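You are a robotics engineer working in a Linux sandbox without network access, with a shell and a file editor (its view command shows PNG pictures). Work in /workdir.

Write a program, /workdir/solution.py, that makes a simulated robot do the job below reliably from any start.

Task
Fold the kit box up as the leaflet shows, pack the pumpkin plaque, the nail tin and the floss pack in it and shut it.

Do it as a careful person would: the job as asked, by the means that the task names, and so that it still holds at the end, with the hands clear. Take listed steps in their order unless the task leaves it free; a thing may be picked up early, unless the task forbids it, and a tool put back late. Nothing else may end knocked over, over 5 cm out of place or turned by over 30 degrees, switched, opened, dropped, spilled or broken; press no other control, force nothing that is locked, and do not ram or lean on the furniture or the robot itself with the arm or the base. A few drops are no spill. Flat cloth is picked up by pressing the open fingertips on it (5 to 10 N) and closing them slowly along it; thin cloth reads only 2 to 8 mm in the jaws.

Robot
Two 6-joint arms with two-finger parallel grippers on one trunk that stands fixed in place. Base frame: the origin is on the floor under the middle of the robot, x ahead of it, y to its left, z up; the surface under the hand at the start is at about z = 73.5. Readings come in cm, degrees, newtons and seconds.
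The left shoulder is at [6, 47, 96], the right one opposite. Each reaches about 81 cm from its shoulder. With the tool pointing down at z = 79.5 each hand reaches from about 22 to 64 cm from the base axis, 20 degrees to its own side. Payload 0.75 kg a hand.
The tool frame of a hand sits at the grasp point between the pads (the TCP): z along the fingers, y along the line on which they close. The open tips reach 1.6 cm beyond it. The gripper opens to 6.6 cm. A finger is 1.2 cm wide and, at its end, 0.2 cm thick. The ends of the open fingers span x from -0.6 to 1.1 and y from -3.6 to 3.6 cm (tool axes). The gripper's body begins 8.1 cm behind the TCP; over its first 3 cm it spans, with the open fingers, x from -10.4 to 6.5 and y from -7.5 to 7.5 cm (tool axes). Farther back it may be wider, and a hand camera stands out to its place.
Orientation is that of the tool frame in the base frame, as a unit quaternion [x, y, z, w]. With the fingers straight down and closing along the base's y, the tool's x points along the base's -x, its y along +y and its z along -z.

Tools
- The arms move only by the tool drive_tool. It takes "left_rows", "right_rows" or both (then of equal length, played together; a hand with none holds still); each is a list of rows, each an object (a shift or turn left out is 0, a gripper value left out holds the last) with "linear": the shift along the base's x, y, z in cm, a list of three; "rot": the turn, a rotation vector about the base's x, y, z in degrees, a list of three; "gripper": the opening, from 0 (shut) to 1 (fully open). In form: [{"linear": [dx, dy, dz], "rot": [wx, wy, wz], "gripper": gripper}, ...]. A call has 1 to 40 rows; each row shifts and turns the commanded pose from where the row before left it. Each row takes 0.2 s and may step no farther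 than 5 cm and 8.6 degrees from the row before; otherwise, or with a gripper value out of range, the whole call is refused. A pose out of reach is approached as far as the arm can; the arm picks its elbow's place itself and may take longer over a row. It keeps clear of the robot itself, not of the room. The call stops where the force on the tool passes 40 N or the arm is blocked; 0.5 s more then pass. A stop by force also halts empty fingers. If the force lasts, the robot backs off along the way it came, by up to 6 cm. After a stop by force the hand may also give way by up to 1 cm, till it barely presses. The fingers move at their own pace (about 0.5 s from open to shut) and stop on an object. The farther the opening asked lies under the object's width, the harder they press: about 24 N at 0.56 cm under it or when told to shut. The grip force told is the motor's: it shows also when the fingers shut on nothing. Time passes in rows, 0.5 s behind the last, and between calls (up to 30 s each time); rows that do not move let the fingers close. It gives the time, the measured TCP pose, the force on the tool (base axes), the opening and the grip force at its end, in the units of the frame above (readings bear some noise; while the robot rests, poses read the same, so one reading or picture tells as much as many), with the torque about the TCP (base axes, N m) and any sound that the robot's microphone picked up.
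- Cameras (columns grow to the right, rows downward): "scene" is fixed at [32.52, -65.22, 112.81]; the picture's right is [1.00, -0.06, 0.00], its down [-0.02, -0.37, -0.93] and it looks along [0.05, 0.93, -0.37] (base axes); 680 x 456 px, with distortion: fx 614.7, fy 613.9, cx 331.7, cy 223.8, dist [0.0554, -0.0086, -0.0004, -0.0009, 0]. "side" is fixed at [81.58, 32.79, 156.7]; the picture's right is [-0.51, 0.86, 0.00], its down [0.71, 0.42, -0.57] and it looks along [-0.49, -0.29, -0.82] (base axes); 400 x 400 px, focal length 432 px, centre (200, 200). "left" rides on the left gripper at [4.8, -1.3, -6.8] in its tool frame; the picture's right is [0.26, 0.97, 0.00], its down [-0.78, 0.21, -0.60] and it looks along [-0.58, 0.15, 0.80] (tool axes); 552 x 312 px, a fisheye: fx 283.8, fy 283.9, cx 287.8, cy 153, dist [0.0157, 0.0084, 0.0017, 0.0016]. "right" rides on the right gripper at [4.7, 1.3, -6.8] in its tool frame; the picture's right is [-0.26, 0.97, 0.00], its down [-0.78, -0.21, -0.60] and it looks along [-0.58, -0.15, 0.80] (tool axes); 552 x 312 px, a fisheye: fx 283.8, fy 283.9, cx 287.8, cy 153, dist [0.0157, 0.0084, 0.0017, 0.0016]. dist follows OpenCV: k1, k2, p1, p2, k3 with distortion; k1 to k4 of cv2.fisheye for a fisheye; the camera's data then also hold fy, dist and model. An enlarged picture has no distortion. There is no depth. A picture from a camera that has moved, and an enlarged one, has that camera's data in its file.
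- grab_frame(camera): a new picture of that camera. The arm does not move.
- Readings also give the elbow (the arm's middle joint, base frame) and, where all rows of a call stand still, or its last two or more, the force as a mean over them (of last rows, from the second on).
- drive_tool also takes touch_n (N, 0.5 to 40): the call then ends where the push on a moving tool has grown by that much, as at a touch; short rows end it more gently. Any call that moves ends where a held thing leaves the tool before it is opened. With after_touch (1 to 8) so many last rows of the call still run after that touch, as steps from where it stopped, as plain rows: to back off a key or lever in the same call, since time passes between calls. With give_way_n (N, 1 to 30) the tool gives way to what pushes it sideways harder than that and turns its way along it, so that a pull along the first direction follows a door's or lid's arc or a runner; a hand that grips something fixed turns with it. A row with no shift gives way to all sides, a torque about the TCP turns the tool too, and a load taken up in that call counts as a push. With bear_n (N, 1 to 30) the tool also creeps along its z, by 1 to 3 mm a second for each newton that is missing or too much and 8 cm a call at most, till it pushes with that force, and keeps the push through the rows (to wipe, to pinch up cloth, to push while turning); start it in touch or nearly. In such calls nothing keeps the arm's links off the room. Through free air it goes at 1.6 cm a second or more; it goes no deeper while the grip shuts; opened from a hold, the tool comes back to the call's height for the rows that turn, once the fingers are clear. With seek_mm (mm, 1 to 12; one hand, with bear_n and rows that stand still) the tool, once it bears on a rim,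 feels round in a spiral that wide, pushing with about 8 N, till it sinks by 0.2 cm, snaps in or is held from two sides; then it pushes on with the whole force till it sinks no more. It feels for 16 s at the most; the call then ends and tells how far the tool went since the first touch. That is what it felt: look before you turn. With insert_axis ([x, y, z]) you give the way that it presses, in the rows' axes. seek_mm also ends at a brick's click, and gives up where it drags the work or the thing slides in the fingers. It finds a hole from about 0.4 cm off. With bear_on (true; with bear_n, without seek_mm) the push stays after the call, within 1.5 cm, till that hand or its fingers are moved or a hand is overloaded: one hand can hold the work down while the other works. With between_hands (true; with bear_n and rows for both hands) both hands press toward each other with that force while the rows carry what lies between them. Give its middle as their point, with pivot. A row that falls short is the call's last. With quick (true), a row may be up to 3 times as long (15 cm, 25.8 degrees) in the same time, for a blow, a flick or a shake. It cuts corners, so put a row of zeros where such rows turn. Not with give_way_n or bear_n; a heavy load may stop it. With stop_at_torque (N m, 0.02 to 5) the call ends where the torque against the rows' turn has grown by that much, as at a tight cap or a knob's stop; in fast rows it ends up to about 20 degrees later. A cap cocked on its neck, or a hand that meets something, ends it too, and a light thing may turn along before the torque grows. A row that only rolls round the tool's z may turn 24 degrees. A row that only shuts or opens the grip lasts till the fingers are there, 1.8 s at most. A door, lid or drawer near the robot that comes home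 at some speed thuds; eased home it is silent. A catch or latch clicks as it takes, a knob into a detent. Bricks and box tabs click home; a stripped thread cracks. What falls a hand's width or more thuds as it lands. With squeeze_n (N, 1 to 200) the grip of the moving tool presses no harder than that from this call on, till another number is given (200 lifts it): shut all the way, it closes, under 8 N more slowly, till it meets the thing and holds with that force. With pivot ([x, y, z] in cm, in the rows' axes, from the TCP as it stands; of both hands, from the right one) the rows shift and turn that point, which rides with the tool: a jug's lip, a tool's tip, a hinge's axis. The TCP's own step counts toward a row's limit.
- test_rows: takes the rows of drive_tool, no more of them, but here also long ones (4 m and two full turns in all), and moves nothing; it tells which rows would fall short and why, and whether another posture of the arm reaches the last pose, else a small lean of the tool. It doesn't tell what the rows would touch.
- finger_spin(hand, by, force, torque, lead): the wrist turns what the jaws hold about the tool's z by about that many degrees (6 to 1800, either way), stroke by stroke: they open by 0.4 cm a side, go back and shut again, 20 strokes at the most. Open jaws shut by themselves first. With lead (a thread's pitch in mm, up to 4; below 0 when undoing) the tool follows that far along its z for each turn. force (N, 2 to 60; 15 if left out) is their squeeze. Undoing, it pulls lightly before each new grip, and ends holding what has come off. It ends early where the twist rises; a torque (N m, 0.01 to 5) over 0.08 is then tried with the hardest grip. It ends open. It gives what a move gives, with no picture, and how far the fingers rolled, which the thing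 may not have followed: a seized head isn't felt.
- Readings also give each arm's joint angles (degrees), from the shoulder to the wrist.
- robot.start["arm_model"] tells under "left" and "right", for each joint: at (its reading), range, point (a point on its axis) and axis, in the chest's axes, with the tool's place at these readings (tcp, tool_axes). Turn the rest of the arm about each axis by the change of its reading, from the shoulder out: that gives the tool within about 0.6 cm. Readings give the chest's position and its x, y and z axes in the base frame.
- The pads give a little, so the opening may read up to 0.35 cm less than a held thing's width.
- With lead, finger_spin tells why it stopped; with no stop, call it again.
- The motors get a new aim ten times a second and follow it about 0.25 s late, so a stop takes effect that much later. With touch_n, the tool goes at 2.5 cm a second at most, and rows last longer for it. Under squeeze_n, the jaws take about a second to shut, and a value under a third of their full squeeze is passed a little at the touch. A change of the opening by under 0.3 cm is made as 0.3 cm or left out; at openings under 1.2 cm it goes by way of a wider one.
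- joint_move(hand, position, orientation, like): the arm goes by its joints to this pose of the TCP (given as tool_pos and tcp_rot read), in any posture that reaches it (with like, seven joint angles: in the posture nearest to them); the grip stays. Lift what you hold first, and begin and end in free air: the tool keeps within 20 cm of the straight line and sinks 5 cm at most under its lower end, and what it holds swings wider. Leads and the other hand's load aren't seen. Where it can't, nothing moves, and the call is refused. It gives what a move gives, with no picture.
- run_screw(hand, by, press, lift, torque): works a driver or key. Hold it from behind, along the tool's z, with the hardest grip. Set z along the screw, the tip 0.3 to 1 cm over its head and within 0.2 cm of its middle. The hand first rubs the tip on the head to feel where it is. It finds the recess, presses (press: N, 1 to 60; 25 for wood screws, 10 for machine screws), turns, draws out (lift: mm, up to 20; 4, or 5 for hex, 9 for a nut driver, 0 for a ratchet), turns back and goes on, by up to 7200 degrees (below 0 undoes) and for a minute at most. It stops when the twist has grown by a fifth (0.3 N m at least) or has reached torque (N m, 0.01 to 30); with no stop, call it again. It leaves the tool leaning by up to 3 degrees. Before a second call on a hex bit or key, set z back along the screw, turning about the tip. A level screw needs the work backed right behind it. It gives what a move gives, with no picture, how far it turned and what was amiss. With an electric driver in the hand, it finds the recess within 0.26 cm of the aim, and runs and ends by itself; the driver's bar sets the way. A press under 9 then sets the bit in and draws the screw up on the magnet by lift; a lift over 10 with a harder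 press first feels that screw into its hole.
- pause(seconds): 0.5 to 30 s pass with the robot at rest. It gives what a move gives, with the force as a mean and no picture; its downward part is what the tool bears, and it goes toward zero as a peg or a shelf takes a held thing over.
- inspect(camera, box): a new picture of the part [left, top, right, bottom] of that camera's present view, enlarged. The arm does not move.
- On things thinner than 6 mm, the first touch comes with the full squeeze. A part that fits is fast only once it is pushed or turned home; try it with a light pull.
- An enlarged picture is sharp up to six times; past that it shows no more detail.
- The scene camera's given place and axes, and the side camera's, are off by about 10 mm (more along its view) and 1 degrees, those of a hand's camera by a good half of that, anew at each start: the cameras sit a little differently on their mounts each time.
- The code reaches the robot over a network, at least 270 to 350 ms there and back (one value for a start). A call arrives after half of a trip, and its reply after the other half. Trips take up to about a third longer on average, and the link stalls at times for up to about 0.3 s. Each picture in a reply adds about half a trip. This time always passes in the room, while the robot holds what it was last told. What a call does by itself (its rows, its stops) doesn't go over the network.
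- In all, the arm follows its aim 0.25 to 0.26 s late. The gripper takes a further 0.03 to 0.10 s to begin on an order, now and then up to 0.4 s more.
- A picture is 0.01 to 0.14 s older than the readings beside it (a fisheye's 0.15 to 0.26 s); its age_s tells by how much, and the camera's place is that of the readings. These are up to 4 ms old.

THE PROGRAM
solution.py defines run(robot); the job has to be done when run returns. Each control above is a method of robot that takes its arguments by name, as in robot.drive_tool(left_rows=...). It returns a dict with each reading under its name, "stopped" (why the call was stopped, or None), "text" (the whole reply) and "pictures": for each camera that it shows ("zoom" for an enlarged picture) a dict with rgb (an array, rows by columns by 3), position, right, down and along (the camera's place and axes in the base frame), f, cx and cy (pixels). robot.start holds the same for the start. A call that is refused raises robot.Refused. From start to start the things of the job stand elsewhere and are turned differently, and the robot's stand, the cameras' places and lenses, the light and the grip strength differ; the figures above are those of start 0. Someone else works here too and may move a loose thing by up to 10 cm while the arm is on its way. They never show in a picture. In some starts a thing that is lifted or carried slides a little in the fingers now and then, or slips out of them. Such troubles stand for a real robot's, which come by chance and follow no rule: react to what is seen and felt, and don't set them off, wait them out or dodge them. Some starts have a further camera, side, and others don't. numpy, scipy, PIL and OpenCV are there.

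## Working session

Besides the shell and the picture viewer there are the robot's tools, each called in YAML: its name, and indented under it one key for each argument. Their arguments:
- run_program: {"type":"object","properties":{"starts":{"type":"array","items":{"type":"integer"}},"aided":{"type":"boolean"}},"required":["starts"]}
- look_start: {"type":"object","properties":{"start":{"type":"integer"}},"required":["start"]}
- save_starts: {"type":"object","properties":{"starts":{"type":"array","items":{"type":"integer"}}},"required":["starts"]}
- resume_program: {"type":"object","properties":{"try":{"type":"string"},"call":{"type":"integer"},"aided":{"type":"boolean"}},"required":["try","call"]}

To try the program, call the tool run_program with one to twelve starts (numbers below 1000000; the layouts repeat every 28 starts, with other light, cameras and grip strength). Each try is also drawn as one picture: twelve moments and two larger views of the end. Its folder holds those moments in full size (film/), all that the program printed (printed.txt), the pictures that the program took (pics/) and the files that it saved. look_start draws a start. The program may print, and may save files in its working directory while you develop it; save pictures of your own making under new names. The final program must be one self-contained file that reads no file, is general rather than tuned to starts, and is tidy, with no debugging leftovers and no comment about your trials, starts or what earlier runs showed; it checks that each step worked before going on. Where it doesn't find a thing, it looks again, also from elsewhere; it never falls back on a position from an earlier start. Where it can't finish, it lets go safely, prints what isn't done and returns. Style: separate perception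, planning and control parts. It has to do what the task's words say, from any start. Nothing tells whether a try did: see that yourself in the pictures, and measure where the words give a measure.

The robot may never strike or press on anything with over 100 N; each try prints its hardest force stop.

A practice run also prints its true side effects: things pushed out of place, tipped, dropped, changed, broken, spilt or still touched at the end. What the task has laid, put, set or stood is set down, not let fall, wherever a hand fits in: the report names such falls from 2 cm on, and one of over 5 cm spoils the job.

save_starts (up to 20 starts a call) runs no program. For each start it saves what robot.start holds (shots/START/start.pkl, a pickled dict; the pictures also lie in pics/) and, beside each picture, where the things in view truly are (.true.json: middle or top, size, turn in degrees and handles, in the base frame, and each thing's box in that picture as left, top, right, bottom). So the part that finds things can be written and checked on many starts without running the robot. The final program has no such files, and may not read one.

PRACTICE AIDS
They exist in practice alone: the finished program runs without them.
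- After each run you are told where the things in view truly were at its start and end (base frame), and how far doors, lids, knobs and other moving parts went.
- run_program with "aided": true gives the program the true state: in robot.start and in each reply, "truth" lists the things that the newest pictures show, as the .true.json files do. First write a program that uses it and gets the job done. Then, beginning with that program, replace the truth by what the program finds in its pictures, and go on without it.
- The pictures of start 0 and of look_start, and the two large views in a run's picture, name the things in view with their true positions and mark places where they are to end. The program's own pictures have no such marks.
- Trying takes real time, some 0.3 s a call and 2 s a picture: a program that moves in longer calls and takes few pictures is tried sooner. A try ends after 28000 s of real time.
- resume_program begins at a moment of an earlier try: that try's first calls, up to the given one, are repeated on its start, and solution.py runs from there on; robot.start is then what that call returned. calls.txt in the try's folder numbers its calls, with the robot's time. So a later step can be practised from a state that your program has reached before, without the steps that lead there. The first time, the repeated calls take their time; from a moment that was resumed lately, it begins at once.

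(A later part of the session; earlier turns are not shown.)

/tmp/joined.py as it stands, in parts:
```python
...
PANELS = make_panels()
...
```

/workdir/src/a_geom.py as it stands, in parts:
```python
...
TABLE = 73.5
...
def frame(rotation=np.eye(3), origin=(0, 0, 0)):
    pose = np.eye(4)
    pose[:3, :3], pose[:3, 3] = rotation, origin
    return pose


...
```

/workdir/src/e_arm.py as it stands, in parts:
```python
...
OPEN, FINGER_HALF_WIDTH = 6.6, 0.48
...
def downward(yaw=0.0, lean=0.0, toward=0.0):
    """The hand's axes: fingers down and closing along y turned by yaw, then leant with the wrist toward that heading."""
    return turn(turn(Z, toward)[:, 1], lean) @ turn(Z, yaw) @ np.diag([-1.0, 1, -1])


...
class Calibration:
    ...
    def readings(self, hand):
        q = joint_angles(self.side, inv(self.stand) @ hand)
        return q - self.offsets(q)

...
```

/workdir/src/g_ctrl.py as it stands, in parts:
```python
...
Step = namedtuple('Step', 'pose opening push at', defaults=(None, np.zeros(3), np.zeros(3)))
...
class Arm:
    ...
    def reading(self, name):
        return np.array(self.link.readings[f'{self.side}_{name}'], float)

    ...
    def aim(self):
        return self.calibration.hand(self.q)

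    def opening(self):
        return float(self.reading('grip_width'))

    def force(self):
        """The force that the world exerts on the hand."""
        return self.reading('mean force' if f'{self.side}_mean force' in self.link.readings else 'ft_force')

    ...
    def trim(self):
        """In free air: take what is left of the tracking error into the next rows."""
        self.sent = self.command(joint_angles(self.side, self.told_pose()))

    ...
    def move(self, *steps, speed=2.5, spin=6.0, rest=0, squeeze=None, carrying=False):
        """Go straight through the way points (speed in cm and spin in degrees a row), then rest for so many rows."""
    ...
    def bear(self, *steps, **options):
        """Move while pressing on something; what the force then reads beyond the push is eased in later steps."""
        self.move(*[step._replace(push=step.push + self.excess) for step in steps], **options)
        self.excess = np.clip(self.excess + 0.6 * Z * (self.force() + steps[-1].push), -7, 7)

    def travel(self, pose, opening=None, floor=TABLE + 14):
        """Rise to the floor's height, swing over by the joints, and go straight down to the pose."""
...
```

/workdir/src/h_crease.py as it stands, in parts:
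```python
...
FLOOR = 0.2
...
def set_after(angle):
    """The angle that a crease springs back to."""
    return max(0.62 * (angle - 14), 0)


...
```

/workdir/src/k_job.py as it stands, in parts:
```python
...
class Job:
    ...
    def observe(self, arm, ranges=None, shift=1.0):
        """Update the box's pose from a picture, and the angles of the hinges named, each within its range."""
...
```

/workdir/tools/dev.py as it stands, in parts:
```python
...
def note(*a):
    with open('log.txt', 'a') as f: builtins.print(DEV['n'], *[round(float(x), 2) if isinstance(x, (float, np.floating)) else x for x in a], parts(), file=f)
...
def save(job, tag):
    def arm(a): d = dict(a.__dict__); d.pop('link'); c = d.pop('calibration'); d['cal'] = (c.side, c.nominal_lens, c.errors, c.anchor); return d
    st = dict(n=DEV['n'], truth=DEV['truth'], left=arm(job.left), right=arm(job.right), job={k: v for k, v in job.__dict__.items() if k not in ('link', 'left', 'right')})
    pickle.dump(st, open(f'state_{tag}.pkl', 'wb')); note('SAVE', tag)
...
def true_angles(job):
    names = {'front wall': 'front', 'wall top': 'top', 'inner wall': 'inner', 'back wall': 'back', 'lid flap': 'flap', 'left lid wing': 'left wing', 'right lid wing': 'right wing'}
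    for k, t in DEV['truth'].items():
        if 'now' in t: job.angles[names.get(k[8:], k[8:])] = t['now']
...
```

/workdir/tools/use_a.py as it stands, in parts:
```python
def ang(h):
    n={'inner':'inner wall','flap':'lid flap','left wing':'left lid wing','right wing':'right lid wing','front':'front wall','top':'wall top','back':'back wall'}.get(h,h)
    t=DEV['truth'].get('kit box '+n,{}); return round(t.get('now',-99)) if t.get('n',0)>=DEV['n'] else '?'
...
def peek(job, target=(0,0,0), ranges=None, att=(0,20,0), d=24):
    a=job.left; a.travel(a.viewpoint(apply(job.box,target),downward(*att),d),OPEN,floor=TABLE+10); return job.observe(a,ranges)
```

```bash
cd /workdir && cat src/e_arm.py src/g_ctrl.py src/h_crease.py src/k_job.py
```

```text
# ---------------------------------------------------------------- the arms' geometry
# An arm is 'left' or 'right'. Its hand's pose is that of the frame between the fingers' ends, with the tool's axes.
SIGN = {'left': -1, 'right': 1}
UPPER_ARM, UPPER_BEND, FOREARM, WRIST_TO_TCP = 30.59, 11.23, 30.0, 20.0
ENDS = frame(origin=(0.36, 0, 1.41))
OPEN, FINGER_HALF_WIDTH = 6.6, 0.48
JOINT_RANGE = np.array([[-175, -104, 2, -175, 0, -175], [175, 70, 178, 175, 126, 175]])


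def shoulder(side):
    return np.array([6.0, -47.0 * SIGN[side], 96.0])


def links(side, q):
    """Axes of the six joints, a point on each, and the hand's pose."""
    s, top = SIGN[side], shoulder(side)
    swing = turn(Z, s * q[0])
    forearm = swing @ turn(Y, q[1] + q[2])
    rolled = forearm @ turn(Z, s * q[3])
    hand = rolled @ turn(Y, q[4]) @ turn(Z, s * q[5])
    elbow = top + swing @ turn(Y, q[1] + UPPER_BEND)[:, 2] * UPPER_ARM
    wrist = elbow + forearm[:, 2] * FOREARM
    axes = np.array([s * Z, swing[:, 1], swing[:, 1], s * forearm[:, 2], rolled[:, 1], s * hand[:, 2]])
    return axes, np.array([top, top, elbow, wrist, wrist, wrist]), frame(hand, wrist + hand[:, 2] * WRIST_TO_TCP) @ ENDS


def joint_angles(side, hand):
    """The joints for a pose of the hand; beyond reach, those of the stretched arm."""
    s = SIGN[side]
    wrist = apply(hand @ inv(ENDS), -WRIST_TO_TCP * Z) - shoulder(side)
    span = np.linalg.norm(wrist)
    rise, drop = (np.degrees(np.arccos(np.clip((a * a + span * span - b * b) / (2 * a * span), -1, 1)))
                  for a, b in ((UPPER_ARM, FOREARM), (FOREARM, UPPER_ARM)))
    swing, slant = np.degrees([np.arctan2(wrist[1], wrist[0]), np.arctan2(np.hypot(*wrist[:2]), wrist[2])])
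    rest = (turn(Z, swing) @ turn(Y, slant + drop)).T @ hand[:3, :3]
    roll, bend, spin = np.degrees([np.arctan2(rest[1, 2], rest[0, 2]), np.arccos(np.clip(rest[2, 2], -1, 1)),
                                   np.arctan2(rest[2, 1], -rest[2, 0])])
    return np.array([s * swing, slant - rise - UPPER_BEND, rise + drop + UPPER_BEND, s * roll, bend, s * spin])


def weight_levers(q):
    """How far out the elbow's and the shoulder's load hangs, for 1 at about half a metre."""
    forearm = np.sin(np.radians(q[1] + q[2]))
    return np.array([(UPPER_ARM * np.sin(np.radians(q[1] + UPPER_BEND)) + FOREARM * forearm) / 50, forearm])


def downward(yaw=0.0, lean=0.0, toward=0.0):
    """The hand's axes: fingers down and closing along y turned by yaw, then leant with the wrist toward that heading."""
    return turn(turn(Z, toward)[:, 1], lean) @ turn(Z, yaw) @ np.diag([-1.0, 1, -1])


def finger_hull(sign, opening):
    depth = np.linspace(0, 8.5, 7)[:, None]
    edges = [((-0.5, 0, 0), (-0.36, 0.06, -1)), ((0.5, 0, 0), (0.25, 0.06, -1)),
             ((-0.5, 0.2, 0), (-0.36, 0.5, -1)), ((0.5, 0.2, 0), (0.25, 0.5, -1))]
    return (np.vstack([start + depth * way for start, way in edges]) + Y * opening / 2) * (1, sign, 1)


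def finger_outline():
    """Points on the open fingers' outline near their ends, as the hand's camera sees it, and its direction there."""
    depth, across = np.linspace(0.3, 2.5, 8)[:, None], np.linspace(-0.3, 0.3, 4)[:, None]
    far, near = np.array([-0.35, 0.095, -1]), np.array([0.197, 0.45, -1])
    points = np.vstack([depth * far - 0.485 * X, across * X, depth * near + (0.485, 0.2, 0)]) + 3.26 * Y
    ways = np.vstack([0 * depth - far, 0 * across + X, 0 * depth + near])
    return np.vstack([points, points * (1, -1, 1)]), np.vstack([ways, ways * (-1, 1, -1)])


# ---------------------------------------------------------------- perception: calibrating an arm and its camera
class Calibration:
    """Errors of the joints' readings (6), the camera's mount (6), the arm's height (1) and its sag (2).

    The anchor ties the arm's frame to that of the other arm.
    """
    SPREAD = np.array([0.01, 1, 1, 2.5, 2, 2] + [0.7] * 3 + [0.6] * 3 + [0.2, 0.4, 0.4])

    def __init__(self, side, lens, errors=np.zeros(15), anchor=np.eye(4)):
        self.side, self.nominal_lens, self.errors, self.anchor = side, lens, errors, anchor
        self.lens, self.stand = lens @ twist(errors[6:12]), anchor @ frame(origin=errors[12] * Z)

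    def anchored(self, shift):
        return Calibration(self.side, self.nominal_lens, self.errors, shift @ self.anchor)

    def offsets(self, q):
        return self.errors[:6] + np.r_[0, self.errors[13:] * weight_levers(q), 0, 0, 0]

    def hand(self, q):
        """The hand's true pose at these readings."""
        return self.stand @ links(self.side, q + self.offsets(q))[2]

    def readings(self, hand):
        q = joint_angles(self.side, inv(self.stand) @ hand)
        return q - self.offsets(q)

    def joints_of(self, view):
        return joint_angles(self.side, view.pose @ inv(self.nominal_lens))

    def camera(self, view):
        return self.hand(self.joints_of(view)) @ self.lens

    def finger_pixels(self, view):
        points, ways = finger_outline()
        pixels, ahead = (view.pixels(apply(inv(self.lens), p)) for p in (points, points + 0.01 * ways))
        return pixels, unit(ahead - pixels) @ [[0, -1], [1, 0]]

    def finger_edges(self, view, reach):
        """Where the picture goes from dark finger to bright ground near each point of the outline."""
        pixels, across = self.finger_pixels(view)
        steps = np.arange(-reach, reach + 0.1, 0.25)
        slope = gaussian_filter1d(view.sample(pixels[:, None] + across[:, None] * steps[:, None]).mean(-1), 3, order=1)
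        return pixels + across * steps[slope.argmax(1)][:, None]

    def refined(self, sightings, box, fingers=None):
        """The calibration and the box's pose that explain the sightings (joints, camera in the box frame, covariance).

        fingers is a view of the open fingers against a bright ground. Also gives each sighting's misfit.
        """
        roots = [np.linalg.cholesky(inv(covariance + np.diag([0.06] * 3 + [0.12] * 3) ** 2)).T for *_, covariance in sightings]

        def unpack(x):
            return Calibration(self.side, self.nominal_lens, x[:15], self.anchor), box @ frame(turn(Z, x[17]), (*x[15:17], 0))

        def misses(x, edges):
            trial, pose = unpack(x)
            parts = [root @ untwist(inv(pose @ camera) @ trial.hand(q) @ trial.lens)
                     for (q, camera, _), root in zip(sightings, roots)]
            if edges is not None:
                pixels, across = trial.finger_pixels(fingers)
                parts.append(np.sum((pixels - edges) * across, 1) / 0.7)
            return np.concatenate(parts + [x / np.r_[self.SPREAD, 5, 5, 10]])

        x = np.r_[self.errors, 0, 0, 0]
        for reach in (None, None, None) if fingers is None else (None, 14, 14, 10, 6, 4, 3):
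            edges = reach and unpack(x)[0].finger_edges(fingers, reach)
            miss = misses(x, edges)
            jacobian = np.stack([misses(x + 1e-4 * e, edges) - miss for e in np.eye(18)], 1) * 1e4
            step = 0 * x
            for robust in (np.inf, 8, 4, 3, 2):
                weight = 1 / (1 + ((miss + jacobian @ step) / robust) ** 2)
                weight[-18:] = 1
                step = -np.linalg.solve(jacobian.T @ (jacobian * weight[:, None]), jacobian.T @ (weight * miss))
            x = x + step
        return *unpack(x), np.linalg.norm(misses(x, None)[:-18].reshape(-1, 6), axis=1)


# ---------------------------------------------------------------- control
class Trouble(Exception):
    """A step did not go as planned; the caller may look again and retry."""


# A way point: the hand's pose, the opening asked (cm), and the force (N) that the hand's point 'at' shall exert.
Step = namedtuple('Step', 'pose opening push at', defaults=(None, np.zeros(3), np.zeros(3)))


class Link:
    """The robot, with its newest readings."""

    def __init__(self, robot):
        self.robot, self.readings = robot, robot.start

    def call(self, tool, **arguments):
        try:
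            self.readings = getattr(self.robot, tool)(**arguments)
        except self.robot.Refused as refusal:
            raise Trouble(f'{tool} was refused: {refusal}') from None
        return self.readings

    def picture(self, camera):
        return View(self.robot.grab_frame(camera=camera)['pictures'][camera])


class Arm:
    """Drives one hand to true poses, making up for calibration, sag, friction and the joints' softness."""
    STIFFNESS = np.array([0.75, 5, 4, 1, 2, 0.5])
    FRICTION = np.array([0.02, 0.75, 0.38, 0.1, 0.2, 0.1])

    def __init__(self, link, side):
        self.link, self.side = link, side
        self.calibration = Calibration(side, inv(self.told_pose()) @ View(link.robot.start['pictures'][side]).pose)
        self.squeeze = 200
        self.restart(self.told_pose())
        self.resync()

    def reading(self, name):
        return np.array(self.link.readings[f'{self.side}_{name}'], float)

    def told_pose(self):
        return frame(Rotation.from_quat(self.reading('tcp_rot')).as_matrix(), self.reading('tool_pos')) @ ENDS

    def pose(self):
        return self.calibration.hand(joint_angles(self.side, self.told_pose()))

    def aim(self):
        return self.calibration.hand(self.q)

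    def opening(self):
        return float(self.reading('grip_width'))

    def force(self):
        """The force that the world exerts on the hand."""
        return self.reading('mean force' if f'{self.side}_mean force' in self.link.readings else 'ft_force')

    def torque_about(self, point):
        """The world's torque on the hand (N m) about a point given in the hand's frame."""
        lever = self.told_pose()[:3, :3] @ (-ENDS[:3, 3] - point) / 100
        return self.reading('ft_torque') + np.cross(lever, self.reading('ft_force'))

    def restart(self, sent):
        """Go on from where the hand is, with this as the pose that the motors were last given."""
        self.sent, self.q = sent, joint_angles(self.side, self.told_pose())
        self.drag, self.strain, self.push, self.excess = np.zeros(6), np.zeros(6), np.zeros(3), np.zeros(3)

    def command(self, q):
        sag = np.r_[0, np.array([1.22, 0.42]) * weight_levers(q), 0, 0.08, 0]
        friction = self.FRICTION * self.drag * np.interp(np.linalg.norm(self.push), (0, 10), (1, 0.45))
        return links(self.side, q - sag + friction + self.strain)[2]

    def resync(self):
        """In free air: give the motors an absolute pose, so that their aim is known exactly."""
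        self.restart(self.sent)
        tcp = self.command(self.q) @ inv(ENDS)
        self.link.call('joint_move', hand=self.side, position=tcp[:3, 3].tolist(),
                       orientation=Rotation.from_matrix(tcp[:3, :3]).as_quat().tolist(),
                       like=self.reading('joint angles').tolist())
        self.sent = tcp @ ENDS

    def trim(self):
        """In free air: take what is left of the tracking error into the next rows."""
        self.sent = self.command(joint_angles(self.side, self.told_pose()))

    def row(self, step):
        q = self.calibration.readings(step.pose)
        axes, points, hand = links(self.side, q)
        strain = np.sum(axes * np.cross(apply(hand, step.at) - points, step.push), 1) / 100 / self.STIFFNESS
        self.drag = np.clip(self.drag + (q - self.q + 0.3 * (strain - self.strain)) / 0.06, -1, 1)
        self.q, self.strain, self.push = q, strain, np.asarray(step.push, float)
        before, self.sent = self.sent @ inv(ENDS), self.command(q)
        after = self.sent @ inv(ENDS)
        row = {'linear': (after - before)[:3, 3].tolist(), 'rot': rotvec(after[:3, :3] @ before[:3, :3].T).tolist()}
        return row if step.opening is None else {**row, 'gripper': float(np.clip(step.opening / OPEN, 0, 1))}

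    def move(self, *steps, speed=2.5, spin=6.0, rest=0, squeeze=None, carrying=False):
        """Go straight through the way points (speed in cm and spin in degrees a row), then rest for so many rows."""
        way, start, push = [], self.aim(), self.push
        for step in steps:
            swing = rotvec(step.pose[:3, :3] @ start[:3, :3].T)
            first, last = apply(start, step.at), apply(step.pose, step.at)
            count = int(np.ceil(max(np.linalg.norm(last - first) / speed, np.linalg.norm(swing) / spin,
                                    np.linalg.norm(step.push - push) / 8, 0.5) - 0.01))
            for part in np.arange(1, count + 1) / count:
                axes = turn(swing, part) @ start[:3, :3]
                pose = frame(axes, first + part * (last - first) - axes @ step.at)
                way.append(step._replace(pose=pose, push=push + part * (step.push - push)))
            start, push = step.pose, step.push
        way += way[-1:] * rest
        while way:
            way = way[self.send(way[:40], squeeze, carrying):]

    def send(self, way, squeeze, carrying):
        """Drive one row per way point; gives the number that were done."""
        options = {} if squeeze in (None, self.squeeze) else {'squeeze_n': squeeze}
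        self.squeeze = squeeze or self.squeeze
        reply = self.link.call('drive_tool', **{self.side + '_rows': [self.row(step) for step in way]}, **options)
        stop, short = reply['stopped'], [reply[key] for key in reply if 'out of reach' in key]
        if not stop and not short:
            return len(way)
        self.restart(self.told_pose())
        let_go = stop and re.search(r'row (\d+).*held thing', stop)
        if let_go and not carrying:
            return max(int(let_go[1]) - 1, 1)
        if not stop:
            self.trim()
        raise Trouble(f'the {self.side} hand fell short: {stop or short[0]}')

    def bear(self, *steps, **options):
        """Move while pressing on something; what the force then reads beyond the push is eased in later steps."""
        self.move(*[step._replace(push=step.push + self.excess) for step in steps], **options)
        self.excess = np.clip(self.excess + 0.6 * Z * (self.force() + steps[-1].push), -7, 7)

    def travel(self, pose, opening=None, floor=TABLE + 14):
        """Rise to the floor's height, swing over by the joints, and go straight down to the pose."""
        start = self.aim()
        over = [frame(origin=max(floor - p[2, 3], 0) * Z) @ p for p in (start, pose)]
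        first, last = (self.calibration.readings(p) for p in over)
        way = [self.calibration.hand(first + part * (last - first)) for part in np.linspace(0, 1, 9)[1:-1]]
        way = [frame(origin=max(floor - p[2, 3], 0) * Z) @ p for p in way]
        self.move(Step(over[0]), *[Step(p, opening) for p in way + [over[1], pose]], speed=3.2, spin=6.5, rest=1, squeeze=200)

    def can_reach(self, pose, margin=2.0):
        q = self.calibration.readings(pose)
        return bool(np.all(q > JOINT_RANGE[0] + margin) and np.all(q < JOINT_RANGE[1] - margin) and q[2] > 24)

    def viewpoint(self, target, axes, distance, toward=(0, -0.1, 1)):
        """The hand's pose from which its camera sees the target in that direction, so far away."""
        return frame(axes, target - axes @ apply(self.calibration.lens, distance * unit(np.array(toward, float))))

    def look(self, margin=5):
        """A picture with the fingers masked, and the camera's true pose."""
        view = self.link.picture(self.side)
        for sign in (-1, 1):
            view.hide(apply(inv(self.calibration.lens), finger_hull(sign, self.opening())), margin)
        return view, self.calibration.camera(view)


# ---------------------------------------------------------------- planning: strokes that fold a panel up from the table
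FLOOR = 0.2
FACE_LEAN = 5.0


def set_after(angle):
    """The angle that a crease springs back to."""
    return max(0.62 * (angle - 14), 0)


class Crease:
    """Poses of a hand that works across a hinge whose parent panel lies flat.

    The inner finger stands on the parent, inset from the hinge, and holds the blank down; the outer one
    moves the panel. The hand leans inward about the inner finger's end. flip tells which finger is the inner one.
    """

    def __init__(self, box, hinge, flip):
        panel = PANELS[hinge]
        self.frame = box @ frame(np.column_stack([-panel.outward, np.cross(Z, -panel.outward), Z]), panel.hinge)
        self.flip, self.depth = flip, panel.depth

    def step(self, inset, lean, opening, asked=None, press=0, height=FLOOR, skew=0):
        axes = turn(Y, lean) @ turn(Z, skew) @ turn(X, skew) @ downward(-90 * self.flip)
        at = np.array([-FINGER_HALF_WIDTH * np.sign(skew), opening / 2, 0]) * self.flip
        return Step(self.frame @ frame(axes, (inset, 0, height) - axes @ at), asked, -press * Z, at)

    def inset_for(self, angle):
        """The widest inset at which the open fingers take the panel between them."""
        out, up = self.depth * np.cos(np.radians(angle)), self.depth * np.sin(np.radians(angle))
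        return min(6.15 - out - 0.1 * (angle > 5), self.depth + 0.7)

    def closing_way(self, inset, first, last, max_lean):
        """Angles, leans and openings by which the outer finger takes the panel from first as near to last as it can."""
        way, inner = [], np.array([inset, FLOOR])
        for angle in np.linspace(first, last, int((last - first) / 5) + 2):
            c, s = np.cos(np.radians(angle)), np.sin(np.radians(angle))
            along, outward = np.array([-c, s]), np.array([-s, -c])
            tip, edge = (r * along + HALF_CARD * outward - inner for r in (2.8, self.depth))
            lean = np.clip(min(angle - 72, np.degrees(np.arctan2(tip[1], -tip[0]))), 0, max_lean)
            closing, finger = turn(Z, -lean)[:2, :2].T
            opening = -edge @ closing - edge @ finger * np.tan(np.radians(FACE_LEAN))
            if angle - lean > 90 - FACE_LEAN:
                opening = (inner @ outward - HALF_CARD) / (closing @ outward)
                if (inner - opening * closing) @ along < 2.0 or edge @ closing > -0.2:
                    break
            way.append((angle, lean, opening))
        return way


# ---------------------------------------------------------------- the job
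class Job:
    def __init__(self, robot):
        self.link = Link(robot)
        self.left, self.right = Arm(self.link, 'left'), Arm(self.link, 'right')
        self.box, self.angles = None, {}

    def park(self, arm):
        arm.travel(frame(downward(), (33, 32 * -SIGN[arm.side], TABLE + 26)), OPEN)

    def find_box(self):
        views = []
        for y, lean in ((14, 22), (26, 28), (2, 15)):
            self.left.travel(frame(downward(0, lean, 0), (31, y, TABLE + 26)), OPEN)
            views.append(self.left.look(25))
            self.box, share = find_blank(views)
            if share > 0.55:
                return
        raise Trouble('the blank was not found')

    def calibrate(self, arm, target, attitudes):
        """Find the errors of an arm and its camera from pictures of the flat blank; gives the blank's pose as it sees it."""
        box, sightings, views = self.box, [], []
        for index, attitude in enumerate(attitudes):
            pose = arm.viewpoint(apply(box, target), downward(*attitude), 30 if index == 0 else 24, (0, -0.15, 1))
            while not arm.can_reach(pose):
                pose[:3, 3] += unit(shoulder(arm.side) + 20 * X - pose[:3, 3])
            arm.travel(pose, OPEN, floor=TABLE + 10)
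            view, camera = arm.look(25)
            camera = inv(box) @ camera
            fit = fit_rims(view, camera, self.angles, {'box': [1e-3] * 6, 'camera': [1.5] * 3 + [4] * 3}, 40 if index < 3 else 20)
            views.append(view)
            if fit.share > 0.75 and fit.count > 80:
                sightings.append((arm.calibration.joints_of(view), camera @ twist(fit.camera), fit.covariance[6:12, 6:12]))
                arm.calibration, box, _ = arm.calibration.refined(sightings, box)
        if len(sightings) < 4:
            raise Trouble(f'the {arm.side} camera saw too little of the blank')
        views[0].rgb = np.percentile([view.rgb for view in views], 85, axis=0).astype(np.float32)
        arm.calibration, box, misfit = arm.calibration.refined(sightings, box, views[0])
        note('calibrated', arm.side, arm.calibration.errors.round(1), misfit.round(1), place_of(box))
        return box

    def set_up(self):
        self.park(self.right)
        self.find_box()
        self.box = self.calibrate(self.left, (0, 2, 0), [
            (0, 20, 0), (60, 20, 80), (0, 35, 90), (0, 15, -90), (-90, 30, 0), (-90, 30, 180), (-170, 20, 170)])
        self.park(self.left)
        seen = self.calibrate(self.right, (0, -8, 0), [
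            (0, 25, -90), (50, 5, -120), (90, 25, -120), (140, 15, 180), (90, 10, 0), (-30, 35, -120)])
        self.right.calibration = self.right.calibration.anchored(self.box @ inv(seen))
        self.park(self.right)

    def observe(self, arm, ranges=None, shift=1.0):
        """Update the box's pose from a picture, and the angles of the hinges named, each within its range."""
        view, camera = arm.look()
        ranges = ranges or {}
        slack = {'box': [shift, shift, 1e-3, 1e-3, 1e-3, 4 * shift], 'camera': [0.08] * 3 + [0.15] * 3}
        for hinge, (low, high) in ranges.items():
            self.angles[hinge] = search_angle(view, inv(self.box) @ camera, self.angles, hinge, low, high)
            slack[hinge] = 8
        fit = fit_rims(view, inv(self.box) @ camera, self.angles, slack, 20)
        self.box, self.angles = self.box @ twist(fit.box), fit.angles
        note('seen', place_of(self.box), {k: round(self.angles[k], 1) for k in ranges}, round(fit.share, 2), fit.count)
        return fit
```

```bash
cd /workdir && cat tools/dev.py tools/use_a.py tools/e.py tools/mk.py tools/lg tools/lib.py tools/mont.py; ls runs | tail -20; ls runs/041_start16 | head; ls start0/pics
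```

```text
# ======== development wrapper
import pickle, base64, builtins, traceback
np.set_printoptions(precision=2, suppress=True, linewidth=200)
DEV = {'n': 0, 'pics': [], 'truth': {}}
def parts():
    o = ''
    for k, t in DEV['truth'].items():
        if k == 'kit box': o = f"[{t['centre'][0]},{t['centre'][1]} {t['yaw']:.0f}" + (f" t{t['tilt']}" if t['tilt'] else '') + o
        elif abs(t.get('now', 0)) > 1.5: o += ' ' + ''.join(w[0] for w in k[8:].split()) + f"={t['now']:.0f}" + ('' if t['n'] >= DEV['n'] - 1 else '?')
    return o + ']' if o else ''
def note(*a):
    with open('log.txt', 'a') as f: builtins.print(DEV['n'], *[round(float(x), 2) if isinstance(x, (float, np.floating)) else x for x in a], parts(), file=f)
class Counted:
    def __init__(s, r): s.r = r; s.start = r.start; s.Refused = r.Refused
    def __getattr__(s, k):
        def f(**kw):
            r = getattr(s.r, k)(**kw); DEV['n'] += 1
            for t in r.get('truth', []): DEV['truth'][t['name']] = {**t, 'n': DEV['n']}
            for key in r:
                if 'sound' in key or 'heard' in key: note('SOUND', r[key])
            return r
        return f
_look = Arm.look
def look_(self, margin=5):
    v, c = _look(self, margin); j = DEV.get('job')
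    with open('views.pkl', 'ab') as f:
        pickle.dump(dict(n=DEV['n'], side=self.side, rgb=v.rgb.astype(np.uint8), hidden=np.packbits(v.hidden), view={k: x for k, x in v.__dict__.items() if k not in ('rgb', 'hidden')}, camera=c, box=j and j.box, angles=j and dict(j.angles), truth=dict(DEV['truth'])), f)
    return v, c
Arm.look = look_
def save(job, tag):
    def arm(a): d = dict(a.__dict__); d.pop('link'); c = d.pop('calibration'); d['cal'] = (c.side, c.nominal_lens, c.errors, c.anchor); return d
    st = dict(n=DEV['n'], truth=DEV['truth'], left=arm(job.left), right=arm(job.right), job={k: v for k, v in job.__dict__.items() if k not in ('link', 'left', 'right')})
    pickle.dump(st, open(f'state_{tag}.pkl', 'wb')); note('SAVE', tag)
def begin(robot):
    robot = Counted(robot)
    if not STATE:
        job = DEV['job'] = Job(robot); return job
    st = pickle.loads(base64.b64decode(STATE)); job = DEV['job'] = Job.__new__(Job); job.link = Link(robot); job.__dict__.update(st['job']); DEV['n'] = st['n']; DEV['truth'] = st['truth']
    for side in ('left', 'right'):
        a = Arm.__new__(Arm); d = st[side]; a.calibration = Calibration(*d.pop('cal')); a.excess = np.zeros(3); a.__dict__.update(d); a.link = job.link; setattr(job, side, a)
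    return job
def true_angles(job):
    names = {'front wall': 'front', 'wall top': 'top', 'inner wall': 'inner', 'back wall': 'back', 'lid flap': 'flap', 'left lid wing': 'left wing', 'right lid wing': 'right wing'}
    for k, t in DEV['truth'].items():
        if 'now' in t: job.angles[names.get(k[8:], k[8:])] = t['now']
def st(arm, tag, F=None):
    F = np.eye(4) if F is None else F; p = inv(F) @ arm.pose(); e = inv(F) @ arm.aim()
    note(tag, 'p', p[:3, 3].round(2), 'e', (p - e)[:3, 3].round(1), rotvec(p[:3, :3] @ e[:3, :3].T).round(1), 'F', (F[:3, :3].T @ arm.force()).round(), 'w', arm.opening(), arm.reading('grip_force'))
def run(robot):
    job = begin(robot)
    try: experiment(job)
    except Exception as e: note('FAIL', repr(e)[:300], [(f.name, f.lineno) for f in traceback.extract_tb(e.__traceback__)][1:])
def ang(h):
    n={'inner':'inner wall','flap':'lid flap','left wing':'left lid wing','right wing':'right lid wing','front':'front wall','top':'wall top','back':'back wall'}.get(h,h)
    t=DEV['truth'].get('kit box '+n,{}); return round(t.get('now',-99)) if t.get('n',0)>=DEV['n'] else '?'
def brief(a,c,h,skew=0):
    at=c.step(0,0,a.opening(),skew=skew).at; p=apply(inv(c.frame)@a.pose(),at)
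    return f"| {ang(h)} u{p[0]:.1f} w{a.opening():.1f} g{a.reading('grip_force'):.0f} N{a.force()[2]:.0f}"
def land(a, c, inset, lean, N, skew=0):
    a.move(Step(c.step(inset, lean, OPEN, height=1.2, skew=skew).pose, OPEN), rest=1, squeeze=200); a.trim(); a.excess *= 0
    a.bear(c.step(inset, lean, OPEN, skew=skew), c.step(inset, lean, OPEN, press=N*.5, skew=skew), speed=.6)
def unwind(a, c, inset, lean, skew=0):
    w = a.opening(); a.excess *= 0
    ws = np.r_[w, w, np.linspace(w, OPEN, 8)[1:], OPEN]; leans = lean*np.r_[1, .9, np.linspace(.9, 0, 9)[1:]]
    a.move(*[c.step(inset, l, x, asked, 12, skew=skew) for l, x, asked in zip(leans, ws, [None]*3+list(ws[2:]))],
           c.step(inset, 0, OPEN, OPEN, 0, skew=skew), c.step(inset, 0, OPEN, height=7, skew=skew))
def roll(a,c,h,inset,tops,N,skew,log):
    for d in tops:
        w = a.opening(); a.bear(c.step(inset, d, w, w-.7, N, skew=skew), spin=2.5); log+=[brief(a,c,h,skew)]
    note(*log, a.excess); unwind(a, c, inset, d, skew)
def scoop(a, c, h, N=25, F=12, skew=0):
    inset = c.inset_for(0); S = lambda lean, w, asked=None, n=N: c.step(inset, lean, w, asked, n, skew=skew)
    load = lambda: a.torque_about(S(0, a.opening()).at) @ c.frame[:3,1]
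    log=[h,'scoop']
    lean = -1.2; land(a, c, inset, lean, N, skew=skew)
    while lean > -7:
        lean -= .6; a.bear(S(lean, OPEN, n=.7*N), rest=1)
        if load() > .4: break
    for k in range(4):
        lean += .8 if k==0 else .3; a.bear(S(lean, OPEN))
        if load() < .2: break
    a.bear(S(lean, 6.3, 5.2), rest=5, squeeze=4)
    for k in range(6):
        lean -= .4; a.bear(S(lean, 6.3))
        if load() > .5: break
    a.bear(S(lean+2.5, 6.3),spin=1); a.bear(S(lean+2.5, 6.3), rest=3, squeeze=F)
    roll(a,c,h,inset,(5,14,24,35,46),N,skew,log)
def hoist(a,c,h,angle,N=22):
    inset=c.inset_for(angle); land(a,c,inset,0,N); log=[h,'hoist',inset]
    a.bear(c.step(inset,0,OPEN,None,N)); a.bear(c.step(inset,0,6.0,5.2,N),rest=4,squeeze=12)
    roll(a,c,h,inset,(14,30,46),N,0,log)
def close(a,c,h,angle,target,max_lean=38,N=20):
    inset=c.inset_for(angle); way=c.closing_way(inset,angle,target,max_lean); land(a,c,inset,0,N); log=[h,'close',inset]
    for part in np.array_split(np.array(way),3):
        a.bear(*[c.step(inset,lean,w-.15,w-.5,N) for _,lean,w in part],rest=1); log+=[brief(a,c,h),f'({part[-1,0]:.0f},{part[-1,1]:.0f},{part[-1,2]:.1f})']
    note(*log); unwind(a,c,inset,way[-1][1]); return way[-1][0]
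def fold(job,h,flip,target,want):
    a=job.left; c=Crease(job.box,h,flip); a.travel(c.step(2,15,OPEN,height=11).pose,OPEN,floor=TABLE+10); job.observe(a)
    for k in range(6):
        c=Crease(job.box,h,flip); angle=job.angles.get(h,0)
        if angle>want: break
        a.move(Step(c.step(c.inset_for(angle),0,OPEN,height=7).pose))
        if angle<3: scoop(a,c,h)
        elif angle<30: hoist(a,c,h,angle)
        else: close(a,c,h,angle,target)
        true_angles(job)
        a.move(Step(c.step(2,15,OPEN,height=11).pose),rest=1); job.observe(a,{h:(0,120)}); true_angles(job)
def slide(job, goal):
    a=job.left; R=downward(-90); G=lambda B,z,N=0:Step(B@frame(R,(0,0,z+.15)),OPEN,-N*Z)
    a.travel(G(job.box,1.5).pose,OPEN); a.trim(); a.move(G(job.box,0),G(job.box,0,12),speed=.7,rest=1)
    job.box=lying(*goal,place_of(job.box)[2]); a.move(G(job.box,0,14),speed=1); a.move(G(job.box,0),G(job.box,3))
def peek(job, target=(0,0,0), ranges=None, att=(0,20,0), d=24):
    a=job.left; a.travel(a.viewpoint(apply(job.box,target),downward(*att),d),OPEN,floor=TABLE+10); return job.observe(a,ranges)
def hold(job,point,N=25,lean=30):
    a=job.right; p=apply(job.box,(*point,FLOOR)); d=shoulder('right')-p; t=np.degrees(np.arctan2(d[1],d[0]))
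    while not a.can_reach(frame(downward(t+90,lean,t),p)): lean+=2
    R=downward(t+90,lean,t); a.travel(frame(R,p+1.5*Z),0.3); a.trim(); a.excess*=0
    a.bear(Step(frame(R,p)),Step(frame(R,p),None,-N*.6*Z),speed=.6); a.bear(Step(frame(R,p),None,-N*Z)); st(a,f'hold {lean}',job.box)
def unhold(job):
    a=job.right; a.move(Step(a.aim()),Step(frame(origin=3*Z)@a.aim())); job.park(a)
def ear_point(job,h,theta,r=3.3,off=1.25):
    P=PANELS[h]; F=job.box@panel_frames({**job.angles,h:theta})[h]
    return apply(F,P.hinge+r*P.outward-off*Z)
def push_ear(job,h,over=.9):
    a=job.left; s=np.sign(PANELS[h].hinge[0]); R=job.box[:3,:3]@downward(0 if s<0 else 180); at=np.array([0,0,-1.5])
    S=lambda p:Step(frame(R,p-R@at),0.3,np.zeros(3),at); th0=job.angles.get(h,0)
    a.travel(S(ear_point(job,h,th0,off=2)+2*Z).pose,0.3,floor=TABLE+8); a.trim(); a.move(S(ear_point(job,h,th0,off=2))); log=[h]
    for part in np.array_split(np.arange(th0,176,8.),4):
        a.move(*[S(ear_point(job,h,t)) for t in part]); log+=['|',part[-1],ang(h),ang(h.split()[0]+' side'),(job.box[:3,:3].T@a.force()).round()]
    a.move(S(ear_point(job,h,175,off=1.25-over)),speed=.4); log+=['|',ang(h),ang(h.split()[0]+' side')]
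    a.move(*[S(ear_point(job,h,t)) for t in np.arange(170,75,-12.)],S(ear_point(job,h,80)+3*Z)); note(*log)
def experiment(job):
    slide(job,(36.5,17)); peek(job); save(job,'sides')
    job.park(job.left); hold(job,(0,-17))
    for h in('left back ear','left front ear','right back ear','right front ear'):
        push_ear(job,h); true_angles(job); a=job.left
        a.move(Step(frame(origin=9*Z)@a.aim()),rest=1); job.observe(a,{h:(0,120)}); true_angles(job)
    unhold(job); peek(job); save(job,'ears')
# mk.py [run tag]: joins src + dev + tools/e.py into solution.py, optionally with a saved state
import sys,glob,base64,pickle
src=''.join(open(f).read() for f in sorted(glob.glob('/workdir/src/*.py')))
state=''
if len(sys.argv)>2:
    f=glob.glob(f'/workdir/runs/{sys.argv[1]}*/state_{sys.argv[2]}.pkl')[0]; state=base64.b64encode(open(f,'rb').read()).decode(); print(f,'call',pickle.load(open(f,'rb'))['n'])
s=src+open('/workdir/tools/dev.py').read()+f'\nSTATE = {state!r}\n'+''.join(open(f).read() for f in sorted(glob.glob('/workdir/tools/use_*.py')))+open('/workdir/tools/e.py').read()
compile(s,'solution.py','exec'); open('/workdir/solution.py','w').write(s)
#!/bin/bash
# lg [n runs] [grep -v pattern]
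for d in $(ls -d /workdir/runs/* | tail -${1:-1}); do echo "== $(basename $d)"; grep -v "${2:-^$}" $d/log.txt | sed 's/np.float64//g; s/\[ */[/g; s/\. /  /g; s/\.\]/]/g; s/  */ /g' | cut -c1-230; done
import glob,sys,os
def load(upto='z'):
    g={}
    src=''.join(open(f).read() for f in sorted(glob.glob('/workdir/src/*.py')) if os.path.basename(f)[0]<=upto)
    open('/tmp/joined.py','w').write(src)
    exec(compile(src,'/tmp/joined.py','exec'),g); return g
import sys,cv2,numpy as np,glob
# usage: mont.py cols width files...
cols=int(sys.argv[1]); w=int(sys.argv[2]); fs=sys.argv[3:]
ims=[]
for f in fs:
    im=cv2.imread(f); h=int(w*0.66); s=min(w/im.shape[1],h/im.shape[0]); im=cv2.resize(im,None,fx=s,fy=s,interpolation=cv2.INTER_AREA if s<1 else cv2.INTER_CUBIC)
    o=np.zeros((h,w,3),np.uint8); o[:im.shape[0],:im.shape[1]]=im[:h,:w]
    cv2.putText(o,f.split('/')[-1][:-4],(3,14),0,0.5,(0,0,255),1); ims.append(o)
while len(ims)%cols: ims.append(ims[0]*0)
cv2.imwrite('/workdir/pics/m.png',np.vstack([np.hstack(ims[i:i+cols]) for i in range(0,len(ims),cols)]))
022_start0
023_start0
024_start0
025_start0
026_start0
027_start0
028_start0
029_start0
030_start0
031_start16
032_start16
033_start16
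034_start16
035_start16
036_start16
037_start16
038_start16
039_start16
040_start16
041_start16
calls.txt
film
film.png
log.txt
pics
printed.txt
solution.py
state_ears.pkl
state_sides.pkl
views.pkl
000_left.json
000_left.png
000_right.json
000_right.png
000_scene.json
000_scene.png
000_side.json
000_side.png
```

View /workdir/runs/041_start16/film.png

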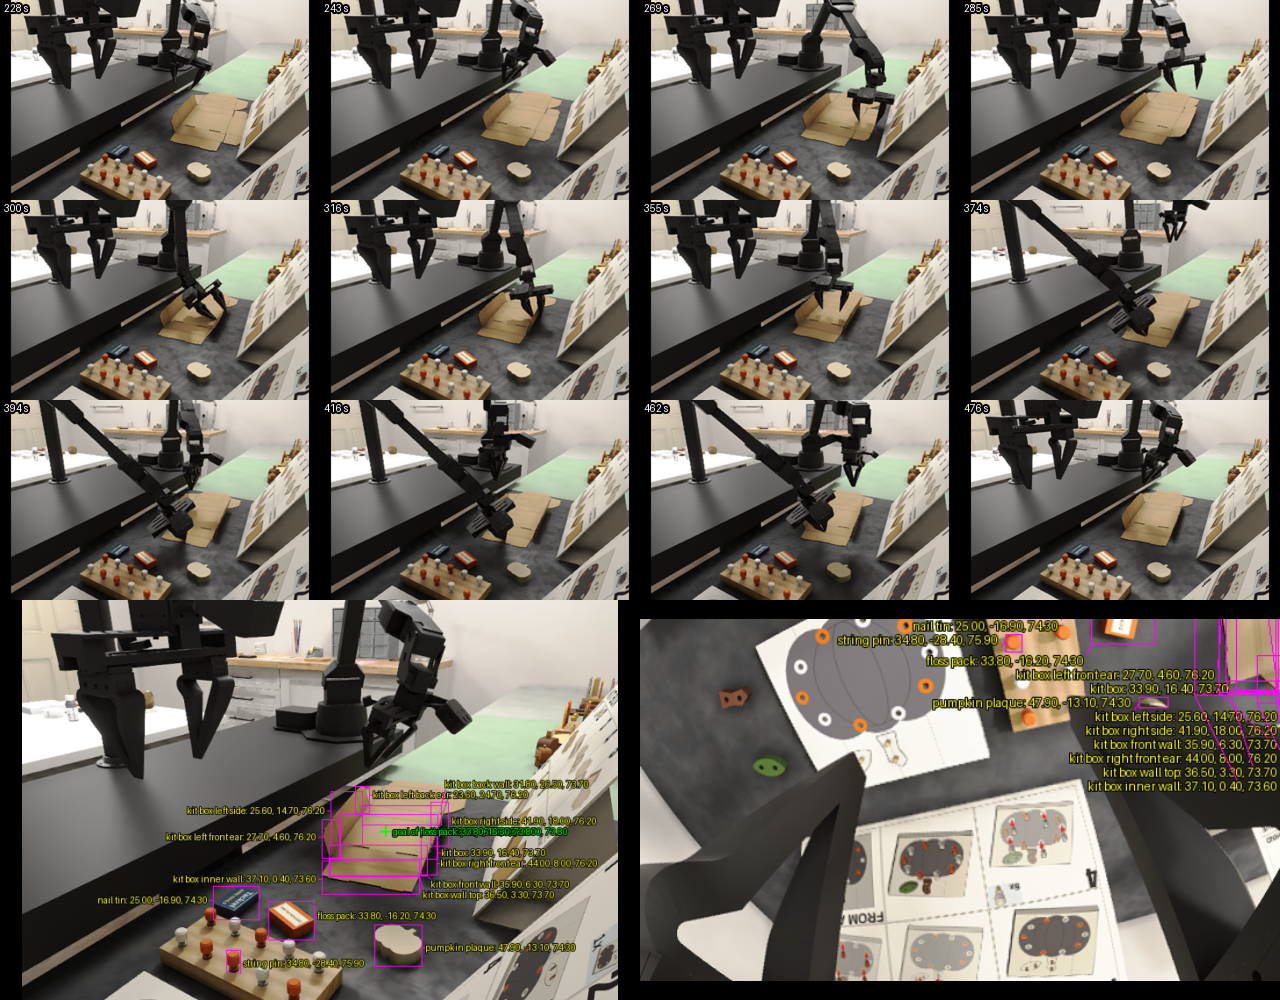

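```bash
cd /workdir && tools/lg; ls pics; cat runs/041_start16/printed.txt | head -20; tail -3 runs/041_start16/calls.txt | cut -c1-300
```

```text
== 041_start16
171 seen [35.55 16.55 7.75] {} 0.89 235 [35.4,16.3 8 ls=71 rs=76]
171 SAVE sides [35.4,16.3 8 ls=71 rs=76]
175 hold 30 p [0.07 -17.03 0.23] e [0.1 -0 0 ] [0 0 -0] F [5 4 22] w 0.0 0.0 [35.4,16.3 8 ls=71 rs=76]
183 left back ear | 40.0 9 92 [-3 3 -0] | 88.0 12 113 [-3 3 2] | 128.0 1 117 [-3 2 2] | 168.0 1 107 [-1 1 5] | 1 94 [35.4,16.3 8 ls=72 rs=76]
185 seen [35.45 16.63 7.45] {'left back ear': (1.3)} 0.92 189 [35.4,16.3 8 ls=72 rs=76]
193 left front ear | 39.9 7 89 [-1 0 -1] | 87.9 9 109 [-0 -5 -1] | 135.9 1 113 [0 -4 -1] | 175.9 1 101 [1 -5 2] | 1 94 [35.4,16.3 8 ls=73 rs=76]
195 seen [35.47 16.41 7.29] {'left front ear': (92.0)} 0.8 151 [35.4,16.3 8 ls=72 rs=76]
203 right back ear | 39.3 8 95 [4 -2 -2] | 87.3 12 116 [1 2 1] | 135.3 1 121 [-2 2 1] | 175.3 1 106 [-1 3 1] | 1 97 [35.4,16.3 8 ls=72 rs=77]
205 seen [35.63 16.68 7.72] {'right back ear': (8.0)} 0.92 136 [35.4,16.3 8 ls=72 rs=77]
213 right front ear | 39.3 6 95 [6 -7 -2] | 87.3 8 116 [5 -5 0] | 135.3 2 123 [5 -14 -1] | 175.3 2 113 [-3 -10 4] | 2 105 [33.9,16.4 12 ls=72 rs=77]
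215 seen [34.13 16.73 11.69] {'right front ear': (10.0)} 0.86 78 [33.9,16.4 12 ls=72 rs=77]
219 seen [34 16.63 11.64] {} 0.92 249 [33.9,16.4 12 ls=72 rs=77]
219 SAVE ears [33.9,16.4 12 ls=72 rs=77]
g.png
leaf.png
m.png
m_left0.png
m_left1.png
m_right0.png
m_right1.png
m_scene0.png
m_scene1.png
rect.png
217 467.4 s drive_tool
218 475.3 s drive_tool
219 475.7 s grab_frame
```

```bash
cd /workdir
cat > tools/use_b.py <<'EOF'
class Corner:
    def __init__(self, box, ear, flip):
        s, t = np.sign(PANELS[ear].hinge[:2])
        self.box, self.flip = box, flip
        self.origin, self.axes = np.array([s*7.65, t*7.35]), np.diag([-s, -t])
    def step(self, anchor, point, press=0, height=FLOOR, lean=5, bias=0):
        a, p = (self.origin + self.axes @ v for v in (anchor, point))
        d = a - p; w = min(np.linalg.norm(d), OPEN); heading = np.degrees(np.arctan2(d[1], d[0]))
        axes = downward(heading - 90*self.flip, lean, heading); at = np.array([0, w/2*self.flip, 0])
        return Step(self.box @ frame(axes, (*a, height) - axes @ at), w + bias, -press*Z, at)
def polar(theta, r): return r*np.array([np.sin(np.radians(theta)), -np.cos(np.radians(theta))])
def sweep(job, h, anchor, thetas, r=4.5, off=.6, N=22, parts=3, leans=(4,9)):
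    a = job.left; P = lambda t, o=off: polar(t, r) - o*polar(t+90, 1)
    best = None
    for flip in (1, -1):
        c = Corner(job.box, h, flip); qs = np.array([a.calibration.readings(c.step(anchor, P(t)).pose) for t in thetas])
        cost = np.abs(qs[:,5]).max() + 1000*(np.abs(np.diff(qs[:,5])).max()>90)
        if best is None or cost < best[0]: best = (cost, c)
    c = best[1]; t0 = thetas[0]; S = lambda t, o=off, **k: c.step(anchor, P(t,o), lean=np.interp(t,(t0,t0+40),leans), **k)
    a.travel(S(t0, height=7).pose, S(t0).opening, floor=TABLE+8); a.move(S(t0, height=1.2), rest=1); a.trim(); a.excess *= 0
    a.bear(S(t0), S(t0, press=N*.5), speed=.6); a.bear(S(t0, press=N)); log = [h, c.flip]; side = h.split()[0]+' side'
    for part in np.array_split(thetas[1:], parts):
        a.bear(*[S(t, press=N) for t in part], rest=1); log += ['|', part[-1], ang(h), ang(side), f'w{a.opening():.1f}/{S(part[-1]).opening:.1f} g{a.reading("grip_force"):.0f}', (job.box[:3,:3].T@a.force()).round()]
    note(*log); a.excess *= 0
    back = np.arange(thetas[-1], set_after(thetas[-1])-12, -10.)
    a.move(*[S(t, press=14) for t in back], S(back[-1]), S(back[-1], height=7)); note('after')
EOF
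cat > tools/e.py <<'EOF'
def experiment(job):
    true_angles(job)
    for h in('left front ear','right back ear','left back ear','right front ear'):
        a=job.left
        sweep(job,h,polar(50,7.3),np.arange(-4,112,6.)); true_angles(job)
        a.move(Step(frame(origin=7*Z)@a.aim()),rest=1); job.observe(a); true_angles(job)
        sweep(job,h,polar(117,7.4),np.linspace(job.angles[h]-4,170,20)); true_angles(job)
        a.move(Step(frame(origin=7*Z)@a.aim()),rest=1); job.observe(a); true_angles(job)
    peek(job); save(job,'ears')
EOF
python3 tools/mk.py 041 sides
```

```text
/workdir/runs/041_start16/state_sides.pkl call 171
```

resume_program:
  try: "041_start16"
  call: 171
  aided: true

```text
start 16: the program ran to its end; ended at 577 s after 82 calls; force stops 0; side effects: none; picture: runs/042_start16/film.png
truly, at the start (base frame, cm): kit box middle [35.7, 11.0, 73.6], turned 5.0 degrees; pumpkin plaque middle [47.9, -13.1, 74.3], turned -20.0 degrees; kit box inside top [35.7, 11.2, 73.8], turned 5.0 degrees; nail tin middle [25.0, -16.9, 74.3], turned -88.0 degrees; floss pack middle [33.8, -16.2, 74.3], turned 161.0 degrees; kit box left side middle [25.4, 10.2, 73.6], turned to -0.0 degrees (shut 90.0, open 0.0); kit box front wall middle [36.5, 0.7, 73.6], turned to -0.0 degrees (shut 90.0, open 0.0); kit box back wall middle [34.8, 21.3, 73.6], turned to -0.0 degrees (shut 90.0, open 0.0); string pin middle [30.8, -23.6, 75.9], turned -90.0 degrees; kit box right side middle [46.0, 11.9, 73.6], turned to -0.0 degrees (shut 90.0, open 0.0); string pin middle [26.8, -23.6, 75.9], turned -90.0 degrees; kit box left front ear middle [26.3, -0.1, 73.6], turned to -0.0 degrees (shut 90.0, open 0.0); string pin middle [34.8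, -23.6, 75.9], turned -90.0 degrees; kit box wall top middle [36.8, -2.2, 73.6], turned to -0.0 degrees (shut 90.0, open 0.0); kit box left back ear middle [24.6, 20.4, 73.6], turned to 0.0 degrees (shut 90.0, open 0.0); string pin middle [38.8, -23.6, 75.9], turned -90.0 degrees
truly, at the end (base frame, cm): kit box middle [35.7, 16.7, 73.7], turned 7.0 degrees; pumpkin plaque middle [47.9, -13.1, 74.3], turned -20.0 degrees; kit box inside top [35.6, 16.8, 73.8], turned 7.0 degrees; nail tin middle [25.0, -16.9, 74.3], turned -88.0 degrees; floss pack middle [33.8, -16.2, 74.3], turned 161.0 degrees; kit box left side middle [26.9, 15.5, 76.1], turned to 64.7 degrees (shut 90.0, open 0.0); kit box left front ear middle [28.2, 5.3, 76.0], turned to -0.9 degrees (shut 90.0, open 0.0); kit box right side middle [44.2, 17.8, 76.1], turned to 68.5 degrees (shut 90.0, open 0.0); kit box front wall middle [37.0, 6.4, 73.7], turned to 0.0 degrees (shut 90.0, open 0.0); kit box left back ear middle [25.6, 25.7, 76.0], turned to -1.3 degrees (shut 90.0, open 0.0); kit box right front ear middle [45.6, 7.6, 76.1], turned to -0.9 degrees (shut 90.0, open 0.0); kit box back wall middle [34.3, 26.9, 73.6], turned to -0.0 degrees (shut 90.0, open 0.0); kit box wall top middle [37.4, 3.5, 73.7], turned to 0.4 degrees (shut 90.0, open 0.0); kit box right back ear middle [42.9, 27.9, 76.1], turned to -0.7 degrees (shut 90.0, open 0.0); kit box inner wall middle [37.8, 0.5, 73.7], turned to 0.0 degrees (shut 90.0, open 0.0); string pin middle [34.8, -28.4, 75.9], turned -90.0 degrees
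truly, parts that move: kit box left side turns from 90 (shut) to 0 (open) degrees: -0 at the start, -0 to 71.5 on the way, 64.7 at the end; kit box front wall turns from 90 (shut) to 0 (open) degrees: -0 at the start, -0 to 0.1 on the way, 0 at the end; kit box back wall turns from 90 (shut) to 0 (open) degrees: -0 at the start, -0 to -0 on the way, -0 at the end; kit box right side turns from 90 (shut) to 0 (open) degrees: -0 at the start, -0 to 76.9 on the way, 68.5 at the end; kit box left front ear turns from 90 (shut) to 0 (open) degrees: -0 at the start, -4.7 to -0 on the way, -0.9 at the end; kit box wall top turns from 90 (shut) to 0 (open) degrees: -0 at the start, -0 to 0.4 on the way, 0.4 at the end; kit box left back ear turns from 90 (shut) to 0 (open) degrees: 0 at the start, -7.7 to 0 on the way, -1.3 at the end; kit box right front ear turns from 90 (shut) to 0 (open) degrees: -0.8 at the start, -4.9 to -0.7 on the way, -0.9 at the end
```

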